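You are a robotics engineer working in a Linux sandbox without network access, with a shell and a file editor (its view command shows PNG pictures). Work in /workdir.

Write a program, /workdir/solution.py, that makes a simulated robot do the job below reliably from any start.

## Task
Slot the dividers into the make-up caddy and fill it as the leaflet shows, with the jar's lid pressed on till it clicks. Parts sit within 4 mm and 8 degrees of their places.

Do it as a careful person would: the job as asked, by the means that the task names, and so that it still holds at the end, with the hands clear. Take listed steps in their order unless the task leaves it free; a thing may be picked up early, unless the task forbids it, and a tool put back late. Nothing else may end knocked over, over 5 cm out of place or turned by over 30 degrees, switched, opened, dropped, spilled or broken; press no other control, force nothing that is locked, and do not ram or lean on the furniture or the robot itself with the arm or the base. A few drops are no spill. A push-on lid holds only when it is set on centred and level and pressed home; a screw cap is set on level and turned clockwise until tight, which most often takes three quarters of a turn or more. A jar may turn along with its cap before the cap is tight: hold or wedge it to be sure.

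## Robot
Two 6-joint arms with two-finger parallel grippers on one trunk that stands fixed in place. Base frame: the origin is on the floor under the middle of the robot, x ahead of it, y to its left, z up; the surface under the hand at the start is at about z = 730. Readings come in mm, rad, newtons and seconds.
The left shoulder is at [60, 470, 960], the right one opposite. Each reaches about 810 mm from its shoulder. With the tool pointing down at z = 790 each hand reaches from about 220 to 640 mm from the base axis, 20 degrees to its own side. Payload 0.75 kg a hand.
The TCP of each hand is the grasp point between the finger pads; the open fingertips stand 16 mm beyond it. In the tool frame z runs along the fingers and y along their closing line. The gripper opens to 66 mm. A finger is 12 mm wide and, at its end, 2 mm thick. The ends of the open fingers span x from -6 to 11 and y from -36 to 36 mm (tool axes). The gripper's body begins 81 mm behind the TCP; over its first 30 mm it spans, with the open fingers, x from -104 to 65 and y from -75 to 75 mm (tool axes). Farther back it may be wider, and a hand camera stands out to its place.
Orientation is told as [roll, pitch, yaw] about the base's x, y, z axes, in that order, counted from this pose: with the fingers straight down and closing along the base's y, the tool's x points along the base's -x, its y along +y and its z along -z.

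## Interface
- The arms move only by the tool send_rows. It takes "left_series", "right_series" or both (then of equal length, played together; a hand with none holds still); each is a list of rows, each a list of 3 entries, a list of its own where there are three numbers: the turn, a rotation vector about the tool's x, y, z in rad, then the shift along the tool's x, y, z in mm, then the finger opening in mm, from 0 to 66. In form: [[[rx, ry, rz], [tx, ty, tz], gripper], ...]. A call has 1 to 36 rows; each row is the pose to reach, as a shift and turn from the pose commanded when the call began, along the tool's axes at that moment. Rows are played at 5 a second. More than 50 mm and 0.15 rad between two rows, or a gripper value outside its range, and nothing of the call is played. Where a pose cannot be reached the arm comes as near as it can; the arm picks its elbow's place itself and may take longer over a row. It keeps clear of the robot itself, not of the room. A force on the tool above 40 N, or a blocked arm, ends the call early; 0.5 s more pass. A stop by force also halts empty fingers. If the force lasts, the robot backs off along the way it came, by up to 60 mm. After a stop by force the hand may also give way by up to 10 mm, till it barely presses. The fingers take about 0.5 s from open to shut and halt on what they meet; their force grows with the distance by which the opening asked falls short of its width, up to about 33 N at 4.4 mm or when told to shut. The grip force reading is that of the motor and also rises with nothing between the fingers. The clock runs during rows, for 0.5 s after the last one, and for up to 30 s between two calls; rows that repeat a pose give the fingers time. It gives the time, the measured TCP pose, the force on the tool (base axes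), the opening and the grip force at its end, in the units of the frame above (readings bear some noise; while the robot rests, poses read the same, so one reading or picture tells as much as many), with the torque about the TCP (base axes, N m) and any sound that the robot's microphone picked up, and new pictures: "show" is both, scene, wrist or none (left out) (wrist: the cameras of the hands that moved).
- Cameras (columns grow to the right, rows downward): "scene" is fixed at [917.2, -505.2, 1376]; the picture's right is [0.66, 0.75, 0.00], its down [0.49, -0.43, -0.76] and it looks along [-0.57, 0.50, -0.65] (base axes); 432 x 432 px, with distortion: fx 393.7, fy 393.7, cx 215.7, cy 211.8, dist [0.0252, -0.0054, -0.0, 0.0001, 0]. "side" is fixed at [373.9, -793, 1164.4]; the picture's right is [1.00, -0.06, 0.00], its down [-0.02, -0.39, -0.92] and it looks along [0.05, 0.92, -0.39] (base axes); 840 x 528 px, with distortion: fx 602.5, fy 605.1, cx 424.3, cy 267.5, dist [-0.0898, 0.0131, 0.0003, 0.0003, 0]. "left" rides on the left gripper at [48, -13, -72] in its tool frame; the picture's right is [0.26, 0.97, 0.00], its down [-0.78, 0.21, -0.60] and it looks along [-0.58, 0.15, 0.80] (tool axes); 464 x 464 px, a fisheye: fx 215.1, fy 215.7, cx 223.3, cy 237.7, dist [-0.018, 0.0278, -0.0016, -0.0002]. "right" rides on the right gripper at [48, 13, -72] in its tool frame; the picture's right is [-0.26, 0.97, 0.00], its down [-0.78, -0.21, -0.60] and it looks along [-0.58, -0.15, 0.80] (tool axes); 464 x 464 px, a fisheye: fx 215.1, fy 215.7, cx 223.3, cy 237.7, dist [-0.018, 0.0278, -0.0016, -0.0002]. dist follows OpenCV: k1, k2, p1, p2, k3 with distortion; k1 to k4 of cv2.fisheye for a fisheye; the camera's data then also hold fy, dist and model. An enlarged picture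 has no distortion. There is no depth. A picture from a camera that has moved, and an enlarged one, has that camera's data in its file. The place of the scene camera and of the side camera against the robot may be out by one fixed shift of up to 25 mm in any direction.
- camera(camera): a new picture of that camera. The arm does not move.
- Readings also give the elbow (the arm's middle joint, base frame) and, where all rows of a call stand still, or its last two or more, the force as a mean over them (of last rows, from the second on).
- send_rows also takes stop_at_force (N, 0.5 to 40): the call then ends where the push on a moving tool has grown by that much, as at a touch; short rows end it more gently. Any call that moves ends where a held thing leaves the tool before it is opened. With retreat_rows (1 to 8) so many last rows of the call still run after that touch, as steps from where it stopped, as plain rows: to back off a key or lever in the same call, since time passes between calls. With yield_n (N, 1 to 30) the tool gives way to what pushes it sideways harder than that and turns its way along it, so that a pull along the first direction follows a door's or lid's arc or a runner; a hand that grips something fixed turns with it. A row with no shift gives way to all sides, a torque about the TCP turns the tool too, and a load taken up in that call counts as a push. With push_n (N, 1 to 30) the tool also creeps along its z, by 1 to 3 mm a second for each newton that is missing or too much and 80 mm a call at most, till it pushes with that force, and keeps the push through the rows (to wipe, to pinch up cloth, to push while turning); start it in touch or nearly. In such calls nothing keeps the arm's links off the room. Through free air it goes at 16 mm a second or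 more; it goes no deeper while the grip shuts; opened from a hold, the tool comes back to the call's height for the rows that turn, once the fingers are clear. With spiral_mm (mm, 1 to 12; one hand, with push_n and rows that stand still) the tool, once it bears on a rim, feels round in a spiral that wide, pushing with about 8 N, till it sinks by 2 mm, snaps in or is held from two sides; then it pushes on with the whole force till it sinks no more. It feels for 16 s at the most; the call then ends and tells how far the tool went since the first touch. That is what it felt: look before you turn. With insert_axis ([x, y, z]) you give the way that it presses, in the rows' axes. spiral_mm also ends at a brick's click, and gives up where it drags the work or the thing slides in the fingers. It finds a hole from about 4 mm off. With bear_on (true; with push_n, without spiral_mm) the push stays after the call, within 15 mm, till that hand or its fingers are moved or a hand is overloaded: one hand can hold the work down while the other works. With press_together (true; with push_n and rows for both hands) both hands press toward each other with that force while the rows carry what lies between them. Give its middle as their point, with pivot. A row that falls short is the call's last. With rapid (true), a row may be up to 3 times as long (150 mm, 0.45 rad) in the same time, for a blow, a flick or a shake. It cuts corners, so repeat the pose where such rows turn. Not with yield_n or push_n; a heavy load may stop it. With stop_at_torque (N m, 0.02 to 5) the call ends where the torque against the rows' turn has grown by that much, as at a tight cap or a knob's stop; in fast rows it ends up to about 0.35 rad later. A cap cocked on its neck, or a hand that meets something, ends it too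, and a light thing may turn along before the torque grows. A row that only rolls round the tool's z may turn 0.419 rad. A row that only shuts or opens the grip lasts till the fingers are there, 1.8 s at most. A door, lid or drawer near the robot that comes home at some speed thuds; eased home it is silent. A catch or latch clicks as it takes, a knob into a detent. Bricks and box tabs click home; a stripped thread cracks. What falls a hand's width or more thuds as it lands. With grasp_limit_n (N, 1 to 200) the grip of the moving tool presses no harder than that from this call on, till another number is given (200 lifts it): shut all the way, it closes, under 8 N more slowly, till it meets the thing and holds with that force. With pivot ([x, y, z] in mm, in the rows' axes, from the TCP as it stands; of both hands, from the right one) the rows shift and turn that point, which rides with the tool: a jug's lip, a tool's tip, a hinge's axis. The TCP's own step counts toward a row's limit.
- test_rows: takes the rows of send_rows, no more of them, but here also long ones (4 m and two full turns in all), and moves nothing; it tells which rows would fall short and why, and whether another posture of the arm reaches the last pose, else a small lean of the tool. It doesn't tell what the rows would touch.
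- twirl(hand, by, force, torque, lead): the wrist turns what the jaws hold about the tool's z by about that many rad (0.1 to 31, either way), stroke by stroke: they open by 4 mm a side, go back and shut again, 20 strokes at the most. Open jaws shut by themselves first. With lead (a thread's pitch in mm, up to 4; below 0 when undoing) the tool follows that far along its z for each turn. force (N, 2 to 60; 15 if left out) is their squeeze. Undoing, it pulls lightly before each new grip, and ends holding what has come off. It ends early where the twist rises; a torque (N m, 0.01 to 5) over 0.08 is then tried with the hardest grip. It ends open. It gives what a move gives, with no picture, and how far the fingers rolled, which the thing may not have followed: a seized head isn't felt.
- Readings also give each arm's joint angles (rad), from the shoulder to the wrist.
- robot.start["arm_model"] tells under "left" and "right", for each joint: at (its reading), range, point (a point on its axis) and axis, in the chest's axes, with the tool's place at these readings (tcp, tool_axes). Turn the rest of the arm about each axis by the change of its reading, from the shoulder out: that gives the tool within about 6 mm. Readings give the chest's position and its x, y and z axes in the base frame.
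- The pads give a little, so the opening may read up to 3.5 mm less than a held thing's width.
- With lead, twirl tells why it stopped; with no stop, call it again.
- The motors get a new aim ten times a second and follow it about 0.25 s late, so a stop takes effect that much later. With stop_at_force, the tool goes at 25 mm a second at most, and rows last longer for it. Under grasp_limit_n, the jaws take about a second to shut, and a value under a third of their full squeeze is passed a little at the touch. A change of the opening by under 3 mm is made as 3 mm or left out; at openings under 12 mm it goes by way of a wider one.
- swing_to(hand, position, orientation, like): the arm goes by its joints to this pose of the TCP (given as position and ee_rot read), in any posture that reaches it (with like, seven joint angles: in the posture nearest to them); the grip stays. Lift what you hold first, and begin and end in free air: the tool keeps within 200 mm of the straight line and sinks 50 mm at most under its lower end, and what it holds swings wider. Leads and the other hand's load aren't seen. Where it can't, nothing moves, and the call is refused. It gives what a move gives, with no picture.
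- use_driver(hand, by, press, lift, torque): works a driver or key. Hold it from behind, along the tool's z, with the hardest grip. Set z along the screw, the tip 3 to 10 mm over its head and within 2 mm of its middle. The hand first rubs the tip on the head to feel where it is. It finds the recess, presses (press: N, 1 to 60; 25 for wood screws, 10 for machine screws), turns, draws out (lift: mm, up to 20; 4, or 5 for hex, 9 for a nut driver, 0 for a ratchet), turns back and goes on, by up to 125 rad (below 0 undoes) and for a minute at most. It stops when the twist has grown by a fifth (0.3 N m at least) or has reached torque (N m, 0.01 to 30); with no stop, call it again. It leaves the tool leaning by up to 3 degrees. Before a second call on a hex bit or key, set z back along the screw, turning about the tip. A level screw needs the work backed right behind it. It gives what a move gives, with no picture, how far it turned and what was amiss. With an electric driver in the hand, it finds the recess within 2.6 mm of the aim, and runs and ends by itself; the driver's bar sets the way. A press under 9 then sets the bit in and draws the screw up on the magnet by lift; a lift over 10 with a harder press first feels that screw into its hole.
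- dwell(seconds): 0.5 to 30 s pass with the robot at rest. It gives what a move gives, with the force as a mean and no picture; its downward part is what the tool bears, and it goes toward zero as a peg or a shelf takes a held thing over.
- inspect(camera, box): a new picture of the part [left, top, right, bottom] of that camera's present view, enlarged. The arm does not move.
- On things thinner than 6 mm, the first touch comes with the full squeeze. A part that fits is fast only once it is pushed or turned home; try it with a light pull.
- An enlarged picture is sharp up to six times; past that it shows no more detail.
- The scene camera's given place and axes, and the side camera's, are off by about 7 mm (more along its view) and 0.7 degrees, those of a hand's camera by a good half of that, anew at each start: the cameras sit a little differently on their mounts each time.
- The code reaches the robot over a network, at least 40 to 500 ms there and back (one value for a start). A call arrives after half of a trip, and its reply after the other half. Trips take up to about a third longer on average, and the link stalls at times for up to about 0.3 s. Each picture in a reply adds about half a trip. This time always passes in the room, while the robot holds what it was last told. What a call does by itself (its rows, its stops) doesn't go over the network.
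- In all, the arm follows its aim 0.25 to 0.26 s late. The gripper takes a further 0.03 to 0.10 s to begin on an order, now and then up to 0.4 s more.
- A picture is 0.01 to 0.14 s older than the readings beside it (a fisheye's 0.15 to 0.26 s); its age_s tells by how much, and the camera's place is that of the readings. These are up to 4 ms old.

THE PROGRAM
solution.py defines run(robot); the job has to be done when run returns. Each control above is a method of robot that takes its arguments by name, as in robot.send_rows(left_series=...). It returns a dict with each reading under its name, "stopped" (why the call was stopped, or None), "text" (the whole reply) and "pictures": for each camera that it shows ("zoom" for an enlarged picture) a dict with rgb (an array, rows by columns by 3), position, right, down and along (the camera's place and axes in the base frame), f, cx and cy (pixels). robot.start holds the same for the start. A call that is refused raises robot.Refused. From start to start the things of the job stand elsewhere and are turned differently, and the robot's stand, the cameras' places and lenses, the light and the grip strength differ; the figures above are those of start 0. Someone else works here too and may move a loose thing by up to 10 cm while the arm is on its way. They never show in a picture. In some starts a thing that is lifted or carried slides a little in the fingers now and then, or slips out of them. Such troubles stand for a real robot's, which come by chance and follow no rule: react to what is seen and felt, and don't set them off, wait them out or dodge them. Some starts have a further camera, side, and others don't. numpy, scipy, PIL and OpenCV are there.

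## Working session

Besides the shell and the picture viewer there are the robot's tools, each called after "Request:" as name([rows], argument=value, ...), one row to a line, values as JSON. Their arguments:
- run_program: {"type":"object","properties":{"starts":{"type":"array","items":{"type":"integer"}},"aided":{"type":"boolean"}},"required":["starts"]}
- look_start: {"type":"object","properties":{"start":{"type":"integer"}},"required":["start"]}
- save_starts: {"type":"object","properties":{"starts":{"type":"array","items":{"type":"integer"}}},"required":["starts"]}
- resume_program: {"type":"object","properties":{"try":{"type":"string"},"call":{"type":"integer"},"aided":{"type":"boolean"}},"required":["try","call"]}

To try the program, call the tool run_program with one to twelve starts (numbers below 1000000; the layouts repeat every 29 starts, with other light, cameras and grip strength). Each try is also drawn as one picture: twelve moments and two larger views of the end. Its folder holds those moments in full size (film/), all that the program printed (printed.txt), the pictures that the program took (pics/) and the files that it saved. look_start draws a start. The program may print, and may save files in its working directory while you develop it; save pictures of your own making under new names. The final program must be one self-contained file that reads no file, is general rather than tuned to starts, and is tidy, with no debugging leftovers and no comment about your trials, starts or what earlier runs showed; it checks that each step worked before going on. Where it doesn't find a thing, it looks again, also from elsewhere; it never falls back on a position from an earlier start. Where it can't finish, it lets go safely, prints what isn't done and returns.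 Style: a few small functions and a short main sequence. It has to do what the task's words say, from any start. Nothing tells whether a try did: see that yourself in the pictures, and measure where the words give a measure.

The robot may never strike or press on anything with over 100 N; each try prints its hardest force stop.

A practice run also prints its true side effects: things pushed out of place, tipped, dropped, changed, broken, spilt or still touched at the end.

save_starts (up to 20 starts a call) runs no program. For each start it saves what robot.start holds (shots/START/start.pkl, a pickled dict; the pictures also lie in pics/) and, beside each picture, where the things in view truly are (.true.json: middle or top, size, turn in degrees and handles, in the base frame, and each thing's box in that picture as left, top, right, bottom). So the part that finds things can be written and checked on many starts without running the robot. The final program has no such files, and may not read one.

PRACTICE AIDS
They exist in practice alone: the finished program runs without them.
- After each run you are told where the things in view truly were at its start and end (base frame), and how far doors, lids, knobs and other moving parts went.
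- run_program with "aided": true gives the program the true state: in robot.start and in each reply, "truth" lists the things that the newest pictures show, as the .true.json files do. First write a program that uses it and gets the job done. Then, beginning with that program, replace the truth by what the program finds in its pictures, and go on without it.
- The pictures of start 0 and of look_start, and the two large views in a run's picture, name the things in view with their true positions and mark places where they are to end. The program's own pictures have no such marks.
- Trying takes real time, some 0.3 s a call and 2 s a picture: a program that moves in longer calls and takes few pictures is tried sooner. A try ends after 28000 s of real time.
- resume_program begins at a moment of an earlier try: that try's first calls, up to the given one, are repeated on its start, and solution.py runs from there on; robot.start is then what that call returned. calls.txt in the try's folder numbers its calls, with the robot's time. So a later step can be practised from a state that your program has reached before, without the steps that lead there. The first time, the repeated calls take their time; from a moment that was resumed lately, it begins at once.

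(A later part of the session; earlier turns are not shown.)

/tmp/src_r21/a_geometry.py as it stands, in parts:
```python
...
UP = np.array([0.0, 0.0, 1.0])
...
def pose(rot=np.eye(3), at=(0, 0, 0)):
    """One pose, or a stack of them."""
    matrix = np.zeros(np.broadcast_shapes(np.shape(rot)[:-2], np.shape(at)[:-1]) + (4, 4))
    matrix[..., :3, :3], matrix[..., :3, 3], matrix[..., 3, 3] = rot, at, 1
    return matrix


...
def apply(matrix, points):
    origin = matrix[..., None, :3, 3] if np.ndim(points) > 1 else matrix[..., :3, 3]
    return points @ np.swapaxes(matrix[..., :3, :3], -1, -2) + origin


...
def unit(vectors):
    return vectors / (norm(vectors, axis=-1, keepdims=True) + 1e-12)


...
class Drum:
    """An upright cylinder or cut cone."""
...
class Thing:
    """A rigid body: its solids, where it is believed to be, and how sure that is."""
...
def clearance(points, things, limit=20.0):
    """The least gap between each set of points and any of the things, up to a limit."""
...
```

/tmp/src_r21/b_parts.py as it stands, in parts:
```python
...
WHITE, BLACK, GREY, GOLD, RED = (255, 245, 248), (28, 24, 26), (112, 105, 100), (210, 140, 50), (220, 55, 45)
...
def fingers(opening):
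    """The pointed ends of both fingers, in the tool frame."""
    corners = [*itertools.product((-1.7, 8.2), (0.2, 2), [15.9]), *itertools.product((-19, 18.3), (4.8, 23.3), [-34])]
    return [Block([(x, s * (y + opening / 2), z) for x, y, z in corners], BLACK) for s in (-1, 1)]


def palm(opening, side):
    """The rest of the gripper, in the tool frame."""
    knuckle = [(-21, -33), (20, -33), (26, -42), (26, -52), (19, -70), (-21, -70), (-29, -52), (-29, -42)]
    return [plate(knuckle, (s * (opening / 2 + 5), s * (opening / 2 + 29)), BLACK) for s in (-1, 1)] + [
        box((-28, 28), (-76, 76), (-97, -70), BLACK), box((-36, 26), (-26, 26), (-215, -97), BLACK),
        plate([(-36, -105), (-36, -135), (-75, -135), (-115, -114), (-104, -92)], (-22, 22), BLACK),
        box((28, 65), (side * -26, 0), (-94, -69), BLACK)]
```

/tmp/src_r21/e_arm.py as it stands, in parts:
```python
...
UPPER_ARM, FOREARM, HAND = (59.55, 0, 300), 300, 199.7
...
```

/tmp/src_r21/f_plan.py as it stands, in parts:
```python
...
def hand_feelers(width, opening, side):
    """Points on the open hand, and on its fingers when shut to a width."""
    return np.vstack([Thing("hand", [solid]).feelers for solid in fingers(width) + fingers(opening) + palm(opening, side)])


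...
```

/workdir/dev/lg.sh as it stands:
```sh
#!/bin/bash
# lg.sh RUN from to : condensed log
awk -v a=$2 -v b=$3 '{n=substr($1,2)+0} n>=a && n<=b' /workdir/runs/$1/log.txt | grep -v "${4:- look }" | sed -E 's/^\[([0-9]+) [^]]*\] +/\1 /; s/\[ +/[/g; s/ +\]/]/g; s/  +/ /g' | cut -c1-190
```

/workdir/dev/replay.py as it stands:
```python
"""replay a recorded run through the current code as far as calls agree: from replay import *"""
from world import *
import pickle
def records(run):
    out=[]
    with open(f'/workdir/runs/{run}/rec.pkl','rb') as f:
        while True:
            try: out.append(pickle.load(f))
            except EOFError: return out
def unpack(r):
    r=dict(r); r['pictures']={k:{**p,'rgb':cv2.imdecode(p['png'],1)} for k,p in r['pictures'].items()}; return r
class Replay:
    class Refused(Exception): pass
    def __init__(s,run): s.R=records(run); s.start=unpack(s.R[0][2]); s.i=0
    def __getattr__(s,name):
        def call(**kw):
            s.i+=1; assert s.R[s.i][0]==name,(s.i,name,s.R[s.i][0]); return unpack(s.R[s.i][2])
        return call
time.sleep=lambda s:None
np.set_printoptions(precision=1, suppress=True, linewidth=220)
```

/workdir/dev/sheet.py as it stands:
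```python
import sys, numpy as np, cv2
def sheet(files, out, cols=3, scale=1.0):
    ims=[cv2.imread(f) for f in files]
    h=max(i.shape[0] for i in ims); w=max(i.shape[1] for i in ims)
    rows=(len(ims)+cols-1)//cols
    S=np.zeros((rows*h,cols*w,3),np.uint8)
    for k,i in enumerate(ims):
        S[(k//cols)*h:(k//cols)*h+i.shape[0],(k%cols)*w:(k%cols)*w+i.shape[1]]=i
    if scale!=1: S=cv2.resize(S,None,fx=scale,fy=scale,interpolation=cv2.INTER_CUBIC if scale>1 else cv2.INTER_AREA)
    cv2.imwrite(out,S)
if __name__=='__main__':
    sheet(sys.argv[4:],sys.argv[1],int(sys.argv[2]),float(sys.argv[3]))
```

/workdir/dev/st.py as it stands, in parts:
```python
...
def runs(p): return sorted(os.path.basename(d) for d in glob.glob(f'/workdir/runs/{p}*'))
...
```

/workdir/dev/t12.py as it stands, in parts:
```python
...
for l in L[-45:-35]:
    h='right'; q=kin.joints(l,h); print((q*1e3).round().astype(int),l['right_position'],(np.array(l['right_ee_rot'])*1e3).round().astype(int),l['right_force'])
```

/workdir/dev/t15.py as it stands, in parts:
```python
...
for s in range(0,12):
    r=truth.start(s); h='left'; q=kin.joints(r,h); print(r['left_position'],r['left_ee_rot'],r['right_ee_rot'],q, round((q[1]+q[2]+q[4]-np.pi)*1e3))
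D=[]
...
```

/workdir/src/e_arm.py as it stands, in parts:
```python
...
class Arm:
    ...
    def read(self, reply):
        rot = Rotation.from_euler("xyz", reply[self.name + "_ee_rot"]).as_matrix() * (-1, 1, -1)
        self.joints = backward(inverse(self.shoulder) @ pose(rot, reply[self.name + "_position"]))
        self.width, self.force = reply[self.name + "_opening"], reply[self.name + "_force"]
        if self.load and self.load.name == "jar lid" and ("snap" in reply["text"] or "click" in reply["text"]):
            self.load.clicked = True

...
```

```bash
cd /workdir/dev; ./lg.sh 021_start277 19 135 | cut -c1-200
```

```text
19 r 16r at [372.8 -99. 291.6] off [-0.1 2.6 1.6][0.1 0.6 0.2] F [5.5 2.1 1.4] w 66.0
19 SURVEY lost [] short[-218 1 0] short[-268 1 0] handl[-319 1 0] blush[326 116 0] toner[170 110 0] stand[-367 -69 -2]t16 lid[275 10 0] holde[-157 -85 0] pad[180 10 0] cream[151 -92 0] colog
19 PLAN short short handl toner pad stand lid blush holde cream colog gold gold gold gold short:7.9 short:8.0 handl:6.8 toner:1.7 pad:2.8 stand:8.8 lid:1.8 blush:3.1 holde:7.9 cream:1.8 colo
19 MOVE short divider to tray
19 grasp short divider cost 7.9 left Grip(x=16, z=22, width=5, opening=20) lean -18
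20 l 36r at [-239.5 -25.2 115.4] off [-21.5 -4.1 44.8][-0.5 -2.2 9.7] F [-9.1 7.3 0.] w 20.4
21 l 9r at [-217.9 -23.9 65.5] off [0. -2.8 -5.1][-0.1 0.5 -0.3] F [-0.5 -0.6 2.8] w 20.4
23 l 8r at [-219.2 -21.2 60.9] off [-0.7 0.6 0.3][-0. -0.3 0.1] F [1.8 -1.2 4.3] w 20.4
24 l 5r at [-219.6 -20.4 31.] off [-1.1 1.4 0.4][-0.1 0.1 0.] F [2. -1.9 3.5] w 20.4
26 l 3r at [-218.9 -20.9 30.7] off [-0.2 1.4 0.1][0.1 -0.1 0.1] F [2.3 -1.3 3.9] w 4.1
27 l 7r at [-217.9 -18.4 61.] off [1. 2.5 0.3][-0.3 0.1 0.1] F [1.5 -1.1 -4.9] w 4.1
27 next air cost 5.8 [-75.1 -43.1 247.2]
28 l 36r at [-146.5 -35.5 240.8] off [-44.1 19.8 -29.2][47.7 58.8 -103.7] F [12.6 -10.6 1.8] w 4.1
29 l 31r at [-100.2 -54.1 271.6] off [2.2 1.2 1.6][0.1 -0.5 0.4] F [0.5 -1. -0.5] w 4.1
30 grasp short divider cost 6.6 right Grip(x=-16, z=22, width=5, opening=20) lean 36
31 r 27r at [28. -58.4 266.1] off [-0.1 0.1 -1.][0.4 -0.3 0.1] F [1.9 0.9 3.8] w 20.4
33 exam 0.74/30 0.92/91 [0.1 -0.4 -0.2][-0.6 -0.3 -0.8] part at [-73.1 -43.2 248.7] tilt [-13. -27.9] yaw -9.1
34 r 5r at [18.9 -59.8 268.8] off [1. -0.8 0.3][0. -0.1 -0.1] F [-5.7 -8.8 -2.9] w 20.4
35 r 11r at [-62. -62.9 277.7] off [-0.6 -1.2 -1.2][-0.5 -0. 0.] F [-7.6 -11.5 -4.2] w 20.4
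37 exam 0.70/165 0.92/87 [-0.3 0.2 -0.4][-0. 0.8 0.3] part at [-73.2 -42.8 248.8] tilt [-12.1 -27.9] yaw -8.8
38 r 3r at [-61.4 -61.9 278.2] off [-0.5 -0.2 -0.9][-0.4 -0. -0.] F [-0.8 -3.9 0.7] w 4.1
39 l 3r at [-100.2 -55.4 273.8] off [2.3 0.6 3.2][-0.1 -0.3 0.2] F [-4. 4.8 -4.1] w 20.1
40 l 13r at [-189.5 -58.2 287.5] off [-0.1 0.1 1.9][0. 0.1 -0.3] F [9.4 -8.4 -0.1] w 20.1
41 l 28r at [-504.2 -316. 289.9] off [-3.9 3.4 -0.1][-0.7 -0.2 -0.5] F [6.5 1. 3.5] w 20.1
41 next goal cost 1.1 [37.6 44.9 6.]
42 r 25r at [39.5 23.2 79.9] off [1.9 -2.7 -4.1][-0.3 -0.1 0.3] F [2. 3.8 2.6] w 4.1
43 l 30r at [7.6 -120.7 185.6] off [-1.4 2.4 3.3][1.1 0.7 0.2] F [-2. 6.2 -1.] w 65.6
46 exam 0.78/77 0.96/22 [1. 1.2 1.2][0.9 0. 0.4] part at [40.5 43.2 49.] tilt [-0. -0.6] yaw 90.7
47 r 7r at [37.7 25.1 71.8] off [0.3 -1.5 5.8][-0.2 -0.3 0.1] F [-2.8 -0.9 2.9] w 4.1 right hand out of reach, approached as far as the arm can: row 6 (row 6: the arm would meet the other ar
48 r 8r at [32.8 27.4 76.2] off [-4.6 0.9 10.2][0.2 0.2 0.1] F [1.6 3.8 2.7] w 4.1 right hand out of reach, approached as far as the arm can: row 7 (row 7: the arm would meet the other arm; 
49 r 8r at [35.6 26.9 72.] off [-1.9 0.4 6.][0.2 0.3 -0.] F [2.1 3. 2.9] w 4.1
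50 r 8r at [37.3 25.3 69.2] off [-0.1 -1.3 3.2][-0.2 -0.3 -0.] F [-2.1 -1. 2.3] w 4.1
52 exam 0.90/77 0.95/19 [-0.8 0.7 1.1][0.4 0.1 0.2] part at [37. 44.2 39.2] tilt [-0.2 -0.3] yaw 90.1
53 r 8r at [36.8 27.2 70.2] off [-0.9 0.5 4.6][-0. 0.3 0.2] F [0.9 1. 2.8] w 4.1
54 r 8r at [39.2 26. 67.] off [1.5 -0.7 1.4][-0. -0. -0.1] F [-2.3 -0.8 2.7] w 4.1
55 r 9r at [35.4 26.4 72.4] off [-2.3 -0.3 6.8][0.2 0.3 -0.1] F [2.4 3.5 3.3] w 4.1 right hand out of reach, approached as far as the arm can: row 8 (row 8: the arm would meet the other arm;
56 r 8r at [38.7 27.1 69.3] off [1. 0.5 3.7][-0. -0.5 0.1] F [-2.9 -0.7 2.8] w 4.1
57 r 4r at [37.8 27.6 69.1] off [0.1 0.9 12.5][-0. -0. 0.1] F [-1.7 -1.5 2.4] w 4.1 right hand out of reach, approached as far as the arm can: row 2 (row 2: the arm would meet the other arm;
58 r 3r at [37.8 27.6 69.1] off [0.1 0.9 12.5][-0. -0. 0.1] F [-1.1 -0.4 2.8] w 4.1 right hand out of reach, approached as far as the arm can: row 3 (row 3: the arm would meet the other arm;
60 exam 0.87/77 0.95/21 [0.6 -0.6 -0.1][0.1 -0.3 0.] part at [38.5 45.1 38.3] tilt [-0.3 -0.1] yaw 90.0
60 ENTER False
61 r 6r at [36.3 27.8 89.9] off [-1.4 0.9 17.4][0.3 0.4 -0.1] F [-0.9 -1.9 0.4] w 4.1
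62 r 8r at [35.8 27.5 70.7] off [-1.9 0.7 5.2][0.3 0.3 0.2] F [2.9 2.7 3.2] w 4.1 right hand out of reach, approached as far as the arm can: row 7 (row 7: the arm would meet the other arm; s
63 r 8r at [36. 25.7 71.] off [-1.7 -1.2 5.5][-0.3 0.1 -0.] F [2. 3.1 3.] w 4.1 right hand out of reach, approached as far as the arm can: row 8 (row 8: the arm would meet the other arm; sho
64 r 8r at [39.2 27.6 68.5] off [1.5 0.8 3.][0.3 0.2 0.3] F [1.8 3.2 2.5] w 4.1
65 r 9r at [38.1 28. 66.5] off [0.4 1.2 1.][-0.1 -0. -0.1] F [0.5 2.5 2.4] w 4.1
67 exam 0.86/77 0.95/21 [-0.3 0. 0.3][0. -0. 0.1] part at [37.9 46. 36.2] tilt [-0.1 0.1] yaw 89.8
68 r 8r at [37.2 25.1 68.4] off [-0.6 -1.8 3.1][-0. -0.2 0.1] F [-1.6 -0.1 3.1] w 4.1 right hand out of reach, approached as far as the arm can: row 8 (row 8: the arm would meet the other ar
69 r 8r at [36.9 27.9 68.1] off [-0.9 1. 2.8][0.1 0.1 0.1] F [-0.8 1.9 3.2] w 4.1
70 r 8r at [38.2 26.2 66.1] off [0.4 -0.7 0.9][-0. 0.3 0.2] F [2.3 2.6 3.5] w 4.1
71 r 9r at [38.6 28.3 65.8] off [0.8 1.4 0.5][0.2 0.2 -0.2] F [1.7 3.5 3.3] w 4.1
72 r 4r at [38.6 28.3 65.8] off [0.8 1.4 9.5][0.2 0.2 -0.2] F [2.3 2.6 2.8] w 4.1 right hand out of reach, approached as far as the arm can: row 1 (row 1: the arm would meet the other arm; s
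73 r 3r at [39.1 27.6 63.8] off [1.3 0.7 7.6][0.1 -0. 0.] F [-1.5 -1.3 2.4] w 4.1 right hand out of reach, approached as far as the arm can: row 3 (row 3: the arm would meet the other arm; s
75 exam 0.85/77 0.95/19 [0.2 -0. 0.4][0.1 -0.1 -0.] part at [39.2 45.6 34.] tilt [-0.1 -0.2] yaw 89.9
75 ENTER False
76 r 6r at [40.6 26.2 81.3] off [2.8 -0.7 9.1][-0.3 -0.2 -0.3] F [-0.2 -0.6 -0.3] w 4.1
77 r 8r at [36.6 28.5 67.8] off [-1.2 1.6 2.6][0.3 0.1 0.3] F [-1.3 -1.1 2.] w 4.1
78 r 8r at [39.6 27.4 65.8] off [1.8 0.5 0.6][0. -0.4 -0.1] F [-1.1 -0.1 2.6] w 4.1
79 r 9r at [37. 27.4 66.4] off [-0.8 0.5 1.2][0.2 0.5 -0.] F [2.7 2.9 3.8] w 4.1
81 exam 0.86/77 0.95/19 [-0. 0.1 -0.7][0.2 0. 0.] part at [36.7 45.6 35.6] tilt [0.5 -0.4] yaw 90.0
82 r 9r at [38.6 28.1 64.3] off [0.8 1.2 -1.][0. -0. -0.1] F [0.7 -0.1 3.4] w 4.1
83 r 9r at [37.2 26.3 68.4] off [-0.6 -0.6 3.2][0.2 0.3 -0.1] F [2.3 3.1 3.4] w 4.1
84 r 8r at [36.5 26. 69.2] off [-1.3 -0.9 4.][-0.3 -0.1 -0.] F [0.9 2.7 3.2] w 4.1
85 r 8r at [38.6 25.7 67.1] off [0.8 -1.2 1.9][-0.1 -0.1 -0.] F [-0.3 1.5 3.3] w 4.1
86 r 4r at [38.8 25.5 66.] off [1.1 -1.4 9.8][-0.1 -0.1 -0.1] F [-2.2 -3.1 2.8] w 4.1 right hand out of reach, approached as far as the arm can: row 1 (row 1: the arm would meet the other ar
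87 r 3r at [38.8 25.5 66.] off [1.1 -1.4 9.8][-0.1 -0.1 -0.1] F [-2.4 -1.5 2.7] w 4.1 right hand out of reach, approached as far as the arm can: row 2 (row 2: the arm would meet the other ar
89 exam 0.83/77 0.95/21 [-0.1 0.1 0.4][0.1 -0.1 -0.1] part at [38.7 43.4 36.2] tilt [-0.2 0.] yaw 89.8
89 ENTER False
90 r 6r at [38.7 25.5 84.] off [0.9 -1.4 11.9][-0.1 -0.2 -0.2] F [-1. -1.8 -0.6] w 4.1
91 r 8r at [35.3 28.7 67.8] off [-2.4 1.8 2.7][0.4 0.3 0.3] F [1.8 3.1 2.8] w 4.1
92 r 8r at [38.8 27.8 67.4] off [1. 0.8 2.3][0.1 -0.2 0.] F [1.9 3.4 3.2] w 4.1
94 exam 0.85/77 0.95/21 [-0.1 0.1 -0.1][0. 0. -0.] part at [38.6 45.7 37.2] tilt [-0.1 -0.1] yaw 89.9
95 r 8r at [38.5 27.3 63.7] off [0.8 0.3 -1.5][0.1 0. -0.1] F [2. 2.1 3.1] w 4.1
96 r 9r at [38.6 26.6 65.] off [0.8 -0.3 -0.2][-0.1 -0.1 0.1] F [1.5 2. 3.5] w 4.1
97 r 9r at [37.8 26. 63.] off [0. -0.9 -2.2][-0.1 0. 0.1] F [-3.2 -3.4 1.6] w 4.1
98 r 9r at [38.7 27. 65.1] off [0.9 0. -0.1][-0.2 -0.1 -0.3] F [-2.7 -2.6 3.1] w 4.1
99 r 4r at [38.5 27. 64.9] off [0.7 0.1 8.7][-0.2 -0.1 -0.1] F [-7. -7. 3.] w 4.1 right hand out of reach, approached as far as the arm can: row 2 (row 2: the arm would meet the other arm; s
100 r 3r at [38.5 27. 64.9] off [0.7 0.1 8.7][-0.2 -0.1 -0.1] F [-6.3 -6.6 2.5] w 4.1 right hand out of reach, approached as far as the arm can: row 2 (row 2: the arm would meet the other ar
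102 exam 0.83/77 0.95/21 [-0. -0. -0.][0. -0. 0.] part at [38.4 44.7 34.6] tilt [-0.2 0.2] yaw 89.8
102 ENTER False
103 r 6r at [35.9 28.5 88.2] off [-1.8 1.6 16.][0.3 0.8 -0.2] F [-1.7 -0.7 -0.3] w 4.1
104 r 7r at [35.5 26.2 69.6] off [-2.3 -0.7 4.4][0.3 0. 0.6] F [2.7 3.3 2.6] w 4.1 right hand out of reach, approached as far as the arm can: row 7 (row 7: the arm would meet the other arm; 
105 r 8r at [38. 27.3 65.7] off [0.3 0.4 0.5][-0.2 -0.3 -0.2] F [0.2 1.3 3.3] w 4.1
107 exam 0.87/77 0.91/22 [0.1 0.1 0.1][-0. -0. 0.] part at [38.2 45.2 35.5] tilt [-0.4 0.2] yaw 89.7
108 r 8r at [38.5 28.4 67.7] off [0.8 1.5 2.5][0.2 0.4 0.1] F [2.7 3.9 2.3] w 4.1
109 r 9r at [35.9 27.1 68.9] off [-1.8 0.3 3.7][0.1 0.2 0.1] F [2.4 3.3 3.1] w 4.1 right hand out of reach, approached as far as the arm can: row 9 (row 9: the arm would meet the other arm; 
110 r 8r at [37.3 24.6 68.1] off [-0.3 -2.3 2.9][-0.1 -0.5 -0.1] F [0.6 1.1 3.2] w 4.1
111 r 8r at [37. 25.6 67.9] off [-0.6 -1.3 2.7][-0. 0.2 -0.] F [0.6 2.2 3.1] w 4.1
112 r 4r at [37. 25.6 67.9] off [-0.6 -1.3 11.7][-0. 0.2 -0.] F [0.4 1.6 2.7] w 4.1 right hand out of reach, approached as far as the arm can: row 1 (row 1: the arm would meet the other arm;
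113 r 3r at [37. 25.6 67.9] off [-0.6 -1.3 11.7][-0. 0.2 -0.] F [-0.2 0.8 2.5] w 4.1 right hand out of reach, approached as far as the arm can: row 2 (row 2: the arm would meet the other arm
115 exam 0.87/77 0.95/21 [-0.1 -0.1 0.2][0. -0. -0.1] part at [36.7 43.3 37.9] tilt [0.1 -0.] yaw 89.9
115 ENTER False
116 r 6r at [38.1 25. 87.] off [0.5 -2. 14.8][-0. -0.1 -0.1] F [0.7 1.2 0.5] w 4.1
117 r 8r at [37.3 28.3 65.3] off [-0.4 1.3 0.1][0.2 0.2 -0.] F [1.7 2.7 3.3] w 4.1
119 exam 0.86/77 0.95/20 [-0. 0. -0.1][-0. 0. 0.1] part at [37. 46.3 35.1] tilt [0.2 -0.2] yaw 90.0
120 r 9r at [38.1 27.7 64.5] off [0.5 0.8 -0.6][-0. -0.1 0.3] F [0.8 2.2 2.2] w 4.1
121 r 9r at [36.8 27.3 66.6] off [-0.8 0.4 1.4][0.2 -0. -0.] F [1.3 2.5 3.4] w 4.1
122 r 9r at [36.2 25.3 67.3] off [-1.5 -1.6 2.2][-0.1 0.1 -0.1] F [-0.7 -0.8 2.4] w 4.1 right hand out of reach, approached as far as the arm can: row 9 (row 9: the arm would meet the other 
123 r 8r at [37.3 25.5 66.5] off [-0.3 -1.4 1.4][-0.2 -0.2 -0.1] F [-2.6 -1.7 2.5] w 4.1
124 r 4r at [37.6 25.6 65.6] off [0. -1.3 9.5][-0.1 -0.2 -0.1] F [-6.9 -9.2 2.8] w 4.1 right hand out of reach, approached as far as the arm can: row 2 (row 2: the arm would meet the other a
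125 r 3r at [37.6 25.6 65.6] off [0. -1.3 9.5][-0.1 -0.2 -0.1] F [-8.3 -9. 1.9] w 4.1 right hand out of reach, approached as far as the arm can: row 2 (row 2: the arm would meet the other ar
127 exam 0.85/77 0.95/20 [-0. -0.1 -0.][-0. -0. -0.] part at [37.6 43.3 35.4] tilt [-0.2 0.1] yaw 89.8
127 ENTER False
128 r 6r at [35.3 26.5 86.8] off [-2.3 -0.5 14.7][0.1 0.5 -0.1] F [-1.7 -1.7 -0.7] w 4.1
128 TROUBLE the short divider does not go into its place
129 l 3r at [8.3 -122.9 184.2] off [-1.1 2.4 3.6][1.2 0.7 0.1] F [-0.6 5.6 -1.6] w 65.6
130 l 6r at [-10.6 -128.8 180.5] off [0.5 -1.1 -3.7][-0.4 0.3 -0.3] F [4.7 -13. -1.9] w 65.6
131 r 3r at [35. 26.6 87.3] off [-2.6 -0.3 15.2][0.1 0.5 -0.1] F [-1.9 -1.3 -0.2] w 4.1
132 r 8r at [34.2 28.1 108.8] off [-0.9 1.5 1.5][0.1 0.2 -0.1] F [-1.3 -1.1 0.7] w 4.1
133 TROUBLE stopped in row 12 (right hand): the held thing left the tool; the commanded pose is now the measured one
134 l 3r at [-10.7 -128.7 180.5] off [0.4 -1. -3.7][-0.3 0.3 -0.3] F [-1.3 3.6 0.5] w 65.6
135 l 4r at [-28.8 -136.1 161.5] off [1.4 -2.6 -19.][-0.9 1.5 -0.4] F [4. -12.3 -3.2] w 65.6
```

```bash
cd /workdir/dev; grep -c "out of reach" ../runs/0{13,15,18,19,20,21}_start*/log.txt | grep -v ":0"; ./lg.sh 021_start277 57 57; grep -h -o "out of reach.*" ../runs/0{13,15,18,19,20,21}_start*/log.txt | sed 's/[0-9.]\+/N/g' | cut -c1-250 | sort | uniq -c | sort -rn | head; ls ../runs/021_start277/film; sed -n 133,136p ../runs/021_start277/calls.txt | cut -c1-300
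```

```text
../runs/013_start3/log.txt:1
../runs/015_start108/log.txt:6
../runs/018_start143/log.txt:2
../runs/020_start192/log.txt:5
../runs/021_start277/log.txt:21
57 r 4r at [37.8 27.6 69.1] off [0.1 0.9 12.5][-0. -0. 0.1] F [-1.7 -1.5 2.4] w 4.1 right hand out of reach, approached as far as the arm can: row 2 (row 2: the arm would meet the other arm;
     21 out of reach, approached as far as the arm can: row N (row N: the arm would meet the other arm; short by N mm and N rad)
      8 out of reach, approached as far as the arm can: row N (row N: the arm would meet the robot's body; short by N mm and N rad)
      5 out of reach, approached as far as the arm can: row N (row N: joint N at its end (N is at the shoulder); short by N mm and N rad)
      1 out of reach, approached as far as the arm can: row N (row N: the arm would meet the other arm; short by N mm and N rad) the right forearm leant on something, up to N N
00_0s.png
01_76s.png
02_115s.png
03_166s.png
04_232s.png
05_321s.png
06_421s.png
07_609s.png
08_867s.png
09_1098s.png
10_1282s.png
11_1463s.png
133 272.8 s send_rows
134 274.0 s send_rows
135 275.4 s send_rows
136 276.5 s send_rows
```

View /workdir/runs/021_start277/film.png

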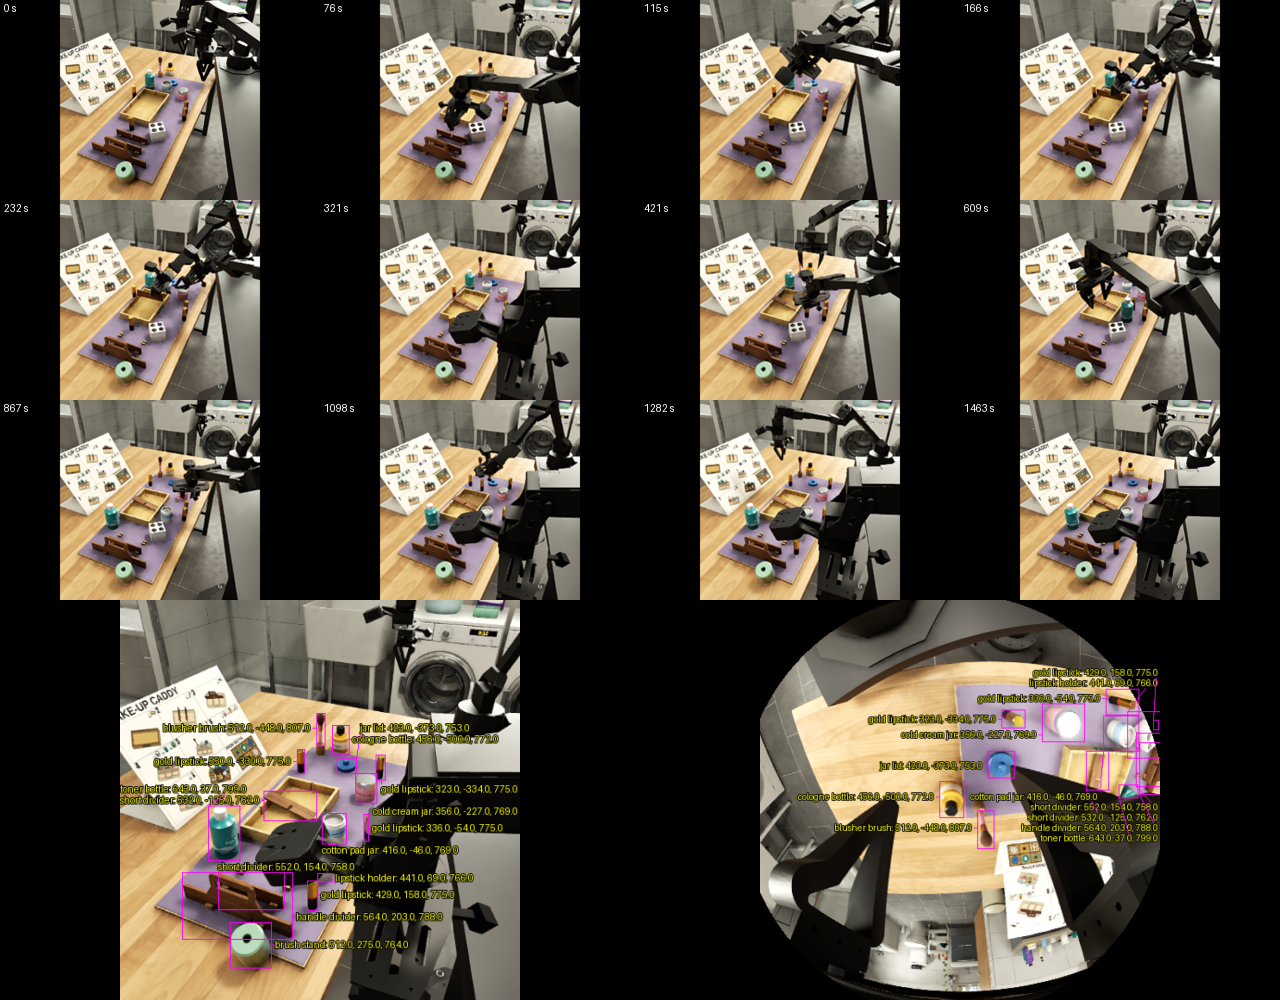

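```bash
cd /workdir/dev; cat st.py; grep -h "out of reach" ../runs/{013_start3,015_start108,018_start143,020_start192}/log.txt | cut -c1-290; grep -l "leant" ../runs/0{13,15,18,19,20,21}_start*/log.txt; python sheet.py ../view/a.png 2 1 ../runs/021_start277/film/04_232s.png ../runs/021_start277/ov/60a.jpg ../runs/021_start277/ov/60b.jpg ../runs/021_start277/ov/44.jpg
```

```text
"""loading saved benches with the current code"""
from replay import *
import io,lab
def revive(f,robot=None):
    class Loader(pickle.Unpickler):
        def persistent_load(s,n): return robot if n=='ROBOT' else None if n=='NONE' else getattr(lab,n)
    o=Loader(f).load(); b=o[0] if isinstance(o,tuple) else o
    for t in b.scenery+b.fixtures+b.parts: at=t.pose; t.__dict__.pop('skin',0); t.__dict__.pop('feelers',0); t.__init__(t.name,SHAPES[t.name],at)
    if not hasattr(b,'steps'): b.steps=[b.seated[s.part] if s.part in b.seated and b.seated[s.part].base is not b.board else s for s in leaflet_steps(b.tray,b.parts)]; b.close_ups=[]
    return o
def light(run): f=f'/tmp/light_{run}.npy'; return np.load(f) if os.path.exists(f) else np.zeros(3)
def state(run,n,robot=None):
    b=revive(open(f'/workdir/runs/{run}/state{n}.pkl','rb'),robot); b.__dict__.setdefault('light',light(run)); return b
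def states(run): return sorted(int(f.split('state')[-1][:-4]) for f in glob.glob(f'/workdir/runs/{run}/state*.pkl'))
def runs(p): return sorted(os.path.basename(d) for d in glob.glob(f'/workdir/runs/{p}*'))
class Tape:
    """a robot that plays a record back from call i on, whatever moves are asked for"""
    class Refused(Exception): pass
    def __init__(s,run,i=0): s.R=records(run); s.start=unpack(s.R[0][2]); s.i=i
    def send_rows(s,**kw):
        j=s.i
        while j+1<len(s.R) and s.R[j+1][0]=='send_rows': j+=1
        return next(s.R[k][2] for k in range(j,-1,-1) if s.R[k][0] in ('send_rows','start'))
    def camera(s,camera,box=None):
        s.i+=1
        while s.R[s.i][0]=='send_rows': s.i+=1
        assert s.R[s.i][1]['camera']==camera; return unpack(s.R[s.i][2])
    inspect=camera
def spy(name):
    calls=[]; f=getattr(lab,name)
    def g(*a,**k): r=f(*a,**k); calls.append((a,r)); return r
    setattr(lab,name,g); return calls
[585 1172s c192]    l 34r at [ 129.6 -152.   300.4] off [ -0.    3.2 133.2][1.5 0.  0.8] F [0.4 4.9 5.2] w 64.8 left hand out of reach, approached as far as the arm can: row 26 (row 26: the arm would meet the other arm; short by 21.0 mm and 0.0 rad) the right forearm leant on something, up
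[14 54s c1]    r 20r at [123.7 279.3 226.6] off [-197.5   88.8   27.1][  3.6   0.4 -43.3] F [  5.1 -15.5  -4.6] w 66.0 right hand out of reach, approached as far as the arm can: row 5 (row 5: the arm would meet the robot's body; short by 26.0 mm and 0.087 rad)
[16 56s c1]    r 35r at [123.8 279.3 226.6] off [-212.4   83.     8.9][  3.6   0.4 -44.1] F [  4.4 -12.9  -2. ] w 66.0 right hand out of reach, approached as far as the arm can: row 3 (row 3: the arm would meet the robot's body; short by 4.0 mm and 0.017 rad)
[18 58s c2]    r 36r at [123.8 279.3 226.6] off [-38.8  60.2  26.3][  3.6   0.1 -35.2] F [  2.8 -12.3  -3.2] w 66.0 right hand out of reach, approached as far as the arm can: row 3 (row 3: the arm would meet the robot's body; short by 4.0 mm and 0.017 rad)
[19 59s c2]    r 5r at [123.8 279.3 226.6] off [-38.8  60.2  26.3][  3.6   0.1 -35.2] F [  3.6 -12.6  -2.5] w 66.0 right hand out of reach, approached as far as the arm can: row 1 (row 1: the arm would meet the robot's body; short by 7.0 mm and 0.017 rad)
[21 61s c2]    r 35r at [123.8 279.3 226.6] off [-46.4  72.7  60.1][  3.6   0.2 -35.7] F [  3.2 -12.7  -1.8] w 66.0 right hand out of reach, approached as far as the arm can: row 5 (row 5: the arm would meet the robot's body; short by 4.0 mm and 0.035 rad)
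[23 64s c2]    r 36r at [123.8 279.3 226.6] off [ -20.4 -619.   -63.4][   2.1    4.6 -161.6] F [  4.  -12.7  -1.7] w 66.0 right hand out of reach, approached as far as the arm can: row 6 (row 6: the arm would meet the robot's body; short by 4.0 mm and 0.017 rad)
[1052 2320s c449]    l 8r at [-188.  -208.   118.1] off [ 1.4 -1.1  3.3][0.  0.  0.1] F [-2.2 -2.1  4.2] w 29.9 left hand out of reach, approached as far as the arm can: row 8 (row 8: the arm would meet the robot's body; short by 3.0 mm and 0.0 rad)
[1054 2323s c449]    l 7r at [-187.7 -208.2  118.2] off [ 1.7 -1.3  3.4][ 0.2 -0.2  0.2] F [-1.  -1.6  4.5] w 29.9 left hand out of reach, approached as far as the arm can: row 7 (row 7: the arm would meet the robot's body; short by 3.0 mm and 0.0 rad)
[341 945s c306]    r 11r at [-44.6 148.7  37. ] off [ 34.7   4.6 -23. ][-3.5 -4.7 -3.6] F [-11.4 -23.    2.2] w 20.2 right hand out of reach, approached as far as the arm can: row 6 (row 6: joint 2 at its end (1 is at the shoulder); short by 5.0 mm and 0.017 rad)
[342 948s c306]    r 12r at [-59.4 153.6  58.7] off [19.9  9.5 -1.3][-1.5  0.5 -2.7] F [ 8.2 -7.6 -7.3] w 20.2 right hand out of reach, approached as far as the arm can: row 10 (row 10: joint 2 at its end (1 is at the shoulder); short by 8.0 mm and 0.017 rad)
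[344 952s c306]    r 8r at [-62.6 150.5  56.5] off [16.7  6.4 -3.5][-0.7  0.1 -1.9] F [  6.7 -13.1  -5.6] w 20.2 right hand out of reach, approached as far as the arm can: row 7 (row 7: joint 2 at its end (1 is at the shoulder); short by 5.0 mm and 0.0 rad)
[407 1146s c364]    l 26r at [-50.3 -51.2 271.2] off [ 49.7 -11.   29.3][ 4.4 -8.2 16.4] F [ 2.  -1.6  3.3] w 4.8 left hand out of reach, approached as far as the arm can: row 20 (row 20: joint 5 at its end (1 is at the shoulder); short by 13.0 mm and 0.07 rad)
[412 1153s c365]    l 31r at [-57.7 -54.3 254.1] off [ 12.7  13.3 -96.8][-1.2  1.6 -1. ] F [-0.9  1.1 -2.3] w 4.8 left hand out of reach, approached as far as the arm can: row 6 (row 6: joint 5 at its end (1 is at the shoulder); short by 3.0 mm and 0.035 rad)
../runs/013_start3/log.txt
../runs/015_start111/log.txt
```

View /workdir/view/a.png

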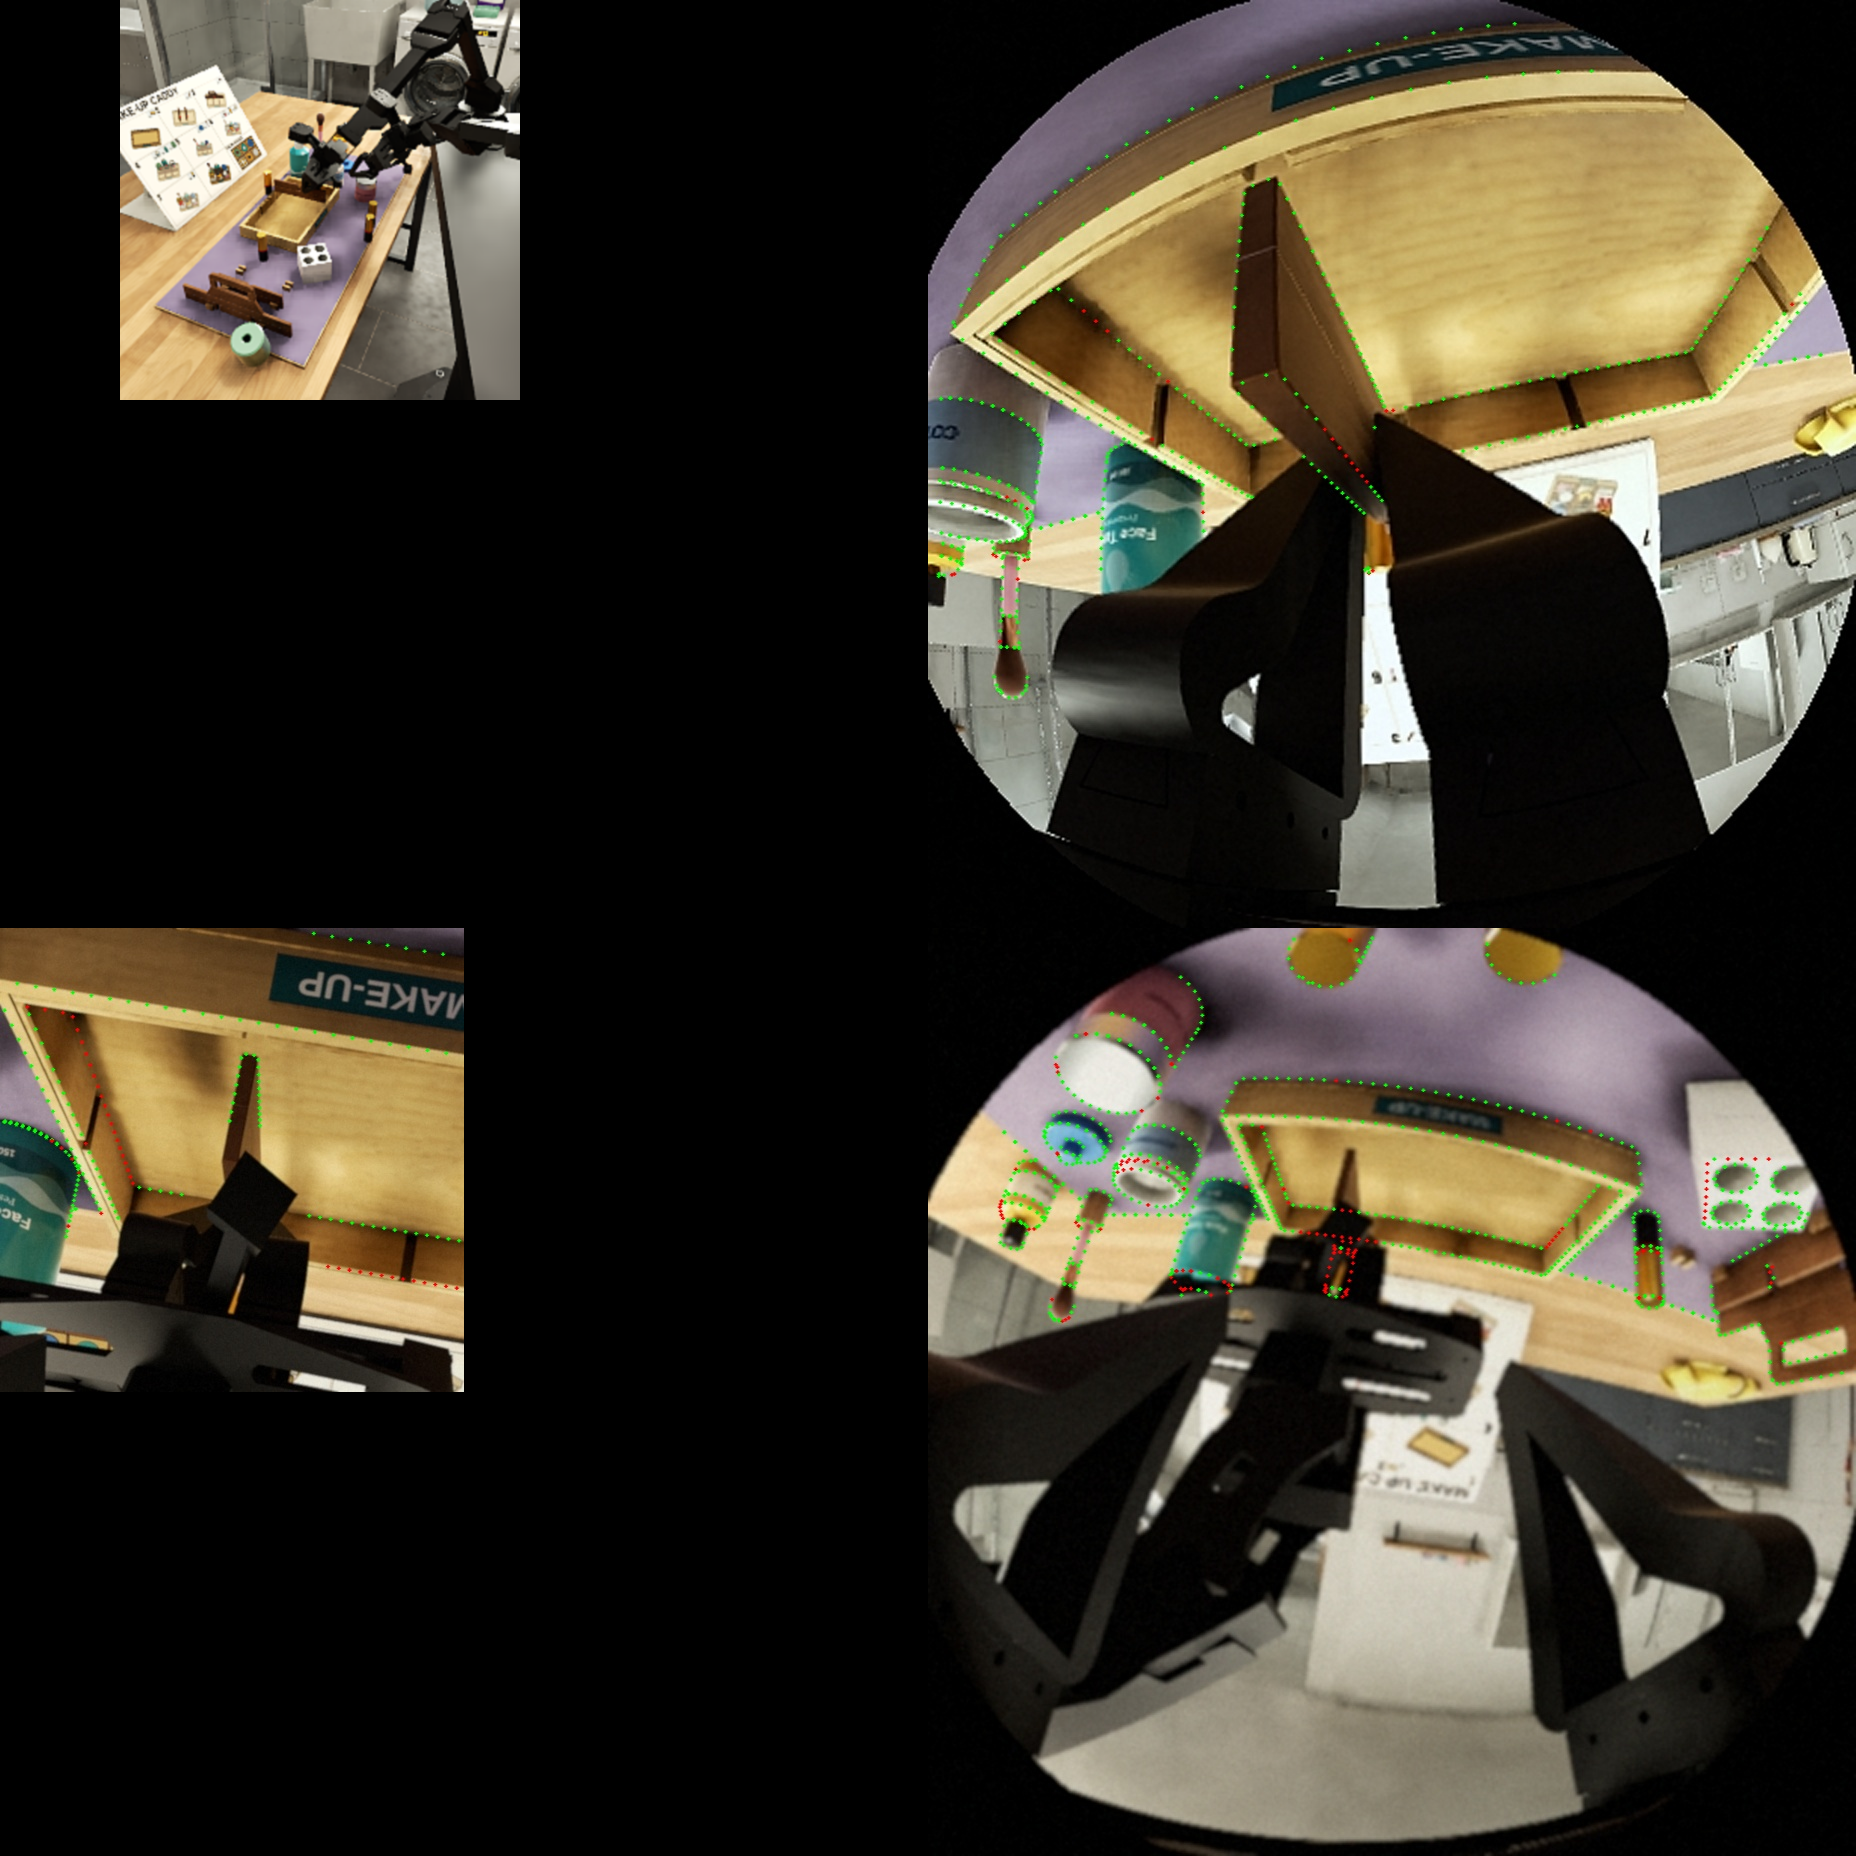

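```bash
cd /workdir/dev; ./lg.sh 021_start277 132 140 | cut -c1-200; cat > t70.py <<'E'
"""nearest approach of the two arms (nominal readings), hand+forearm, per run"""
from st import *
def parts(r,name,side):
    rot=Rotation.from_euler("xyz",r[name+"_ee_rot"]).as_matrix()*(-1,1,-1); T=pose(rot,r[name+"_position"]); w=r[name+'_opening']
    wrist=apply(T,-HAND*UP); el=np.array(r[name+'_elbow']); z=unit(el-wrist); x=unit(np.cross(z,(0,1,0.)))
    F=Thing('f',[Drum(28,0,28,300,BLACK)],pose(np.c_[x,np.cross(z,x),z],wrist))
    return Thing('h',fingers(w)+palm(w,side),T),F,apply(T,hand_feelers(round(w/8)*8,round(w/8)*8,side))
ff=Thing('f',[Drum(28,z,28,z+20,BLACK) for z in range(0,300,20)]).feelers
for run in sum([runs(p) for p in sys.argv[1:]],[]):
    R=records(run); out=[]
    for i,(n,kw,r) in enumerate(R):
        if n!='send_rows' or 'left_position' not in r: continue
        if norm(np.subtract(r['left_position'],r['right_position']))>420: continue
        if min(r['left_position'][2],r['right_position'][2])>930: continue
        h,f,p=parts(r,'left',1); H,F,P=parts(r,'right',-1)
        out.append((i,clearance(p,[H],150.),min(clearance(p,[F],150.),clearance(P,[f],150.),clearance(apply(f.pose,ff),[F],150.))))
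    o=np.array(out); print(run,'hand',*[f'{a[0]:.0f}:{a[1]:.0f}' for a in o[np.argsort(o[:,1])[[0,8,16,30]]]],'| forearm',*[f'{a[0]:.0f}:{a[2]:.0f}' for a in o[np.argsort(o[:,2])[[0,8,16,30]]]])
E
python t70.py 021 020 019
```

```text
132 r 8r at [34.2 28.1 108.8] off [-0.9 1.5 1.5][0.1 0.2 -0.1] F [-1.3 -1.1 0.7] w 4.1
133 TROUBLE stopped in row 12 (right hand): the held thing left the tool; the commanded pose is now the measured one
134 l 3r at [-10.7 -128.7 180.5] off [0.4 -1. -3.7][-0.3 0.3 -0.3] F [-1.3 3.6 0.5] w 65.6
135 l 4r at [-28.8 -136.1 161.5] off [1.4 -2.6 -19.][-0.9 1.5 -0.4] F [4. -12.3 -3.2] w 65.6
136 r 3r at [41.1 26.1 341.1] off [-0. 0. 0.1][0. -0. 0.] F [6. 5.1 4.6] w 0.0
137 r 3r at [41.5 26.7 341.4] off [0.4 0.6 0.4][0.2 -0.1 -0.1] F [4.1 4.4 4.4] w 20.0
138 r 5r at [41.2 26.9 366.7] off [-0.3 0.1 5.3][0.3 0.8 0.3] F [-10.8 -11.1 -8.9] w 20.0
139 r 19r at [371. -98.9 293.] off [-2. 2.7 3.][0.5 1.6 0.1] F [4.4 1.4 0.7] w 20.0
140 l 19r at [-297.1 -70.1 258.3] off [3.9 0.6 -11.7][-1.3 1.1 -0.3] F [-8.5 4.5 -4.2] w 65.6
021_start192 hand 632:27 686:34 537:41 387:44 | forearm 533:67 658:84 290:85 678:87
021_start264 hand 244:35 248:41 571:47 391:57 | forearm 449:66 442:79 568:82 558:94
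021_start268 hand 713:35 696:42 350:45 79:57 | forearm 354:86 347:87 718:97 693:102
021_start271 hand 677:32 53:42 516:46 654:48 | forearm 308:73 303:75 677:88 536:106
021_start273 hand 55:33 48:40 749:48 723:59 | forearm 56:94 730:96 723:99 55:111
021_start274 hand 158:26 137:30 130:31 740:40 | forearm 157:33 134:43 130:49 756:88
021_start277 hand 461:6 50:15 72:16 110:17 | forearm 50:16 55:17 43:18 85:18
021_start279 hand 698:32 468:34 52:40 614:44 | forearm 621:70 353:83 688:85 532:92
021_start280 hand 511:43 279:56 299:58 651:63 | forearm 403:61 385:80 323:117 626:119
021_start282 hand 101:11 49:42 398:49 151:57 | forearm 101:16 160:49 155:50 206:112
021_start286 hand 260:39 254:50 561:63 186:68 | forearm 255:101 251:102 342:115 190:126
021_start289 hand 621:38 282:50 288:54 390:57 | forearm 296:78 286:80 606:96 263:114
020_start174 hand 258:42 330:45 346:49 77:61 | forearm 344:97 337:98 436:108 247:116
020_start175 hand 28:49 353:59 606:60 518:65 | forearm 28:76 32:81 352:126 268:146
020_start177 hand 740:31 457:37 566:40 554:46 | forearm 740:52 187:80 172:83 767:96
020_start178 hand 151:40 350:50 507:54 513:56 | forearm 361:64 350:80 77:98 248:103
020_start180 hand 368:33 634:52 644:55 620:60 | forearm 617:59 361:60 368:68 638:96
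020_start181 hand 366:35 290:54 360:57 575:58 | forearm 360:72 352:74 300:106 54:112
020_start182 hand 569:35 547:44 338:48 280:50 | forearm 331:42 335:76 552:85 281:103
020_start185 hand 555:25 484:39 543:43 93:64 | forearm 535:66 559:73 410:98 227:105
020_start191 hand 407:51 403:57 568:61 92:66 | forearm 561:96 565:103 274:105 209:110
020_start192 hand 219:43 337:48 478:50 44:68 | forearm 338:85 635:112 639:123 117:150
020_start195 hand 121:31 711:45 49:49 664:53 | forearm 140:56 121:76 57:106 183:111
020_start196 hand 573:38 289:40 288:42 84:62 | forearm 551:92 561:97 284:101 268:106
019_start147 hand 617:28 482:45 41:49 46:53 | forearm 497:66 602:75 489:77 372:94
019_start150 hand 665:36 646:48 325:53 95:59 | forearm 638:76 650:91 282:101 77:111
019_start152 hand 349:34 336:47 701:54 90:56 | forearm 776:58 338:70 336:72 59:107
019_start154 hand 327:32 302:39 318:41 225:53 | forearm 326:91 315:93 312:95 409:106
019_start159 hand 248:50 254:50 259:51 81:72 | forearm 248:103 258:104 276:107 475:123
019_start160 hand 165:25 187:38 215:41 225:49 | forearm 165:68 257:84 263:94 177:104
019_start164 hand 141:42 70:52 200:56 123:58 | forearm 140:80 119:85 84:90 126:93
019_start165 hand 493:42 385:44 378:46 270:49 | forearm 549:81 553:90 286:100 287:106
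019_start168 hand 333:25 560:38 269:45 577:52 | forearm 573:86 537:96 277:98 591:102
019_start169 hand 588:41 560:50 280:51 470:53 | forearm 548:71 573:89 568:92 276:97
019_start171 hand 668:35 642:52 298:55 305:57 | forearm 635:94 652:103 671:109 349:117
019_start172 hand 607:31 379:42 608:45 268:49 | forearm 577:73 605:83 357:90 260:99
```

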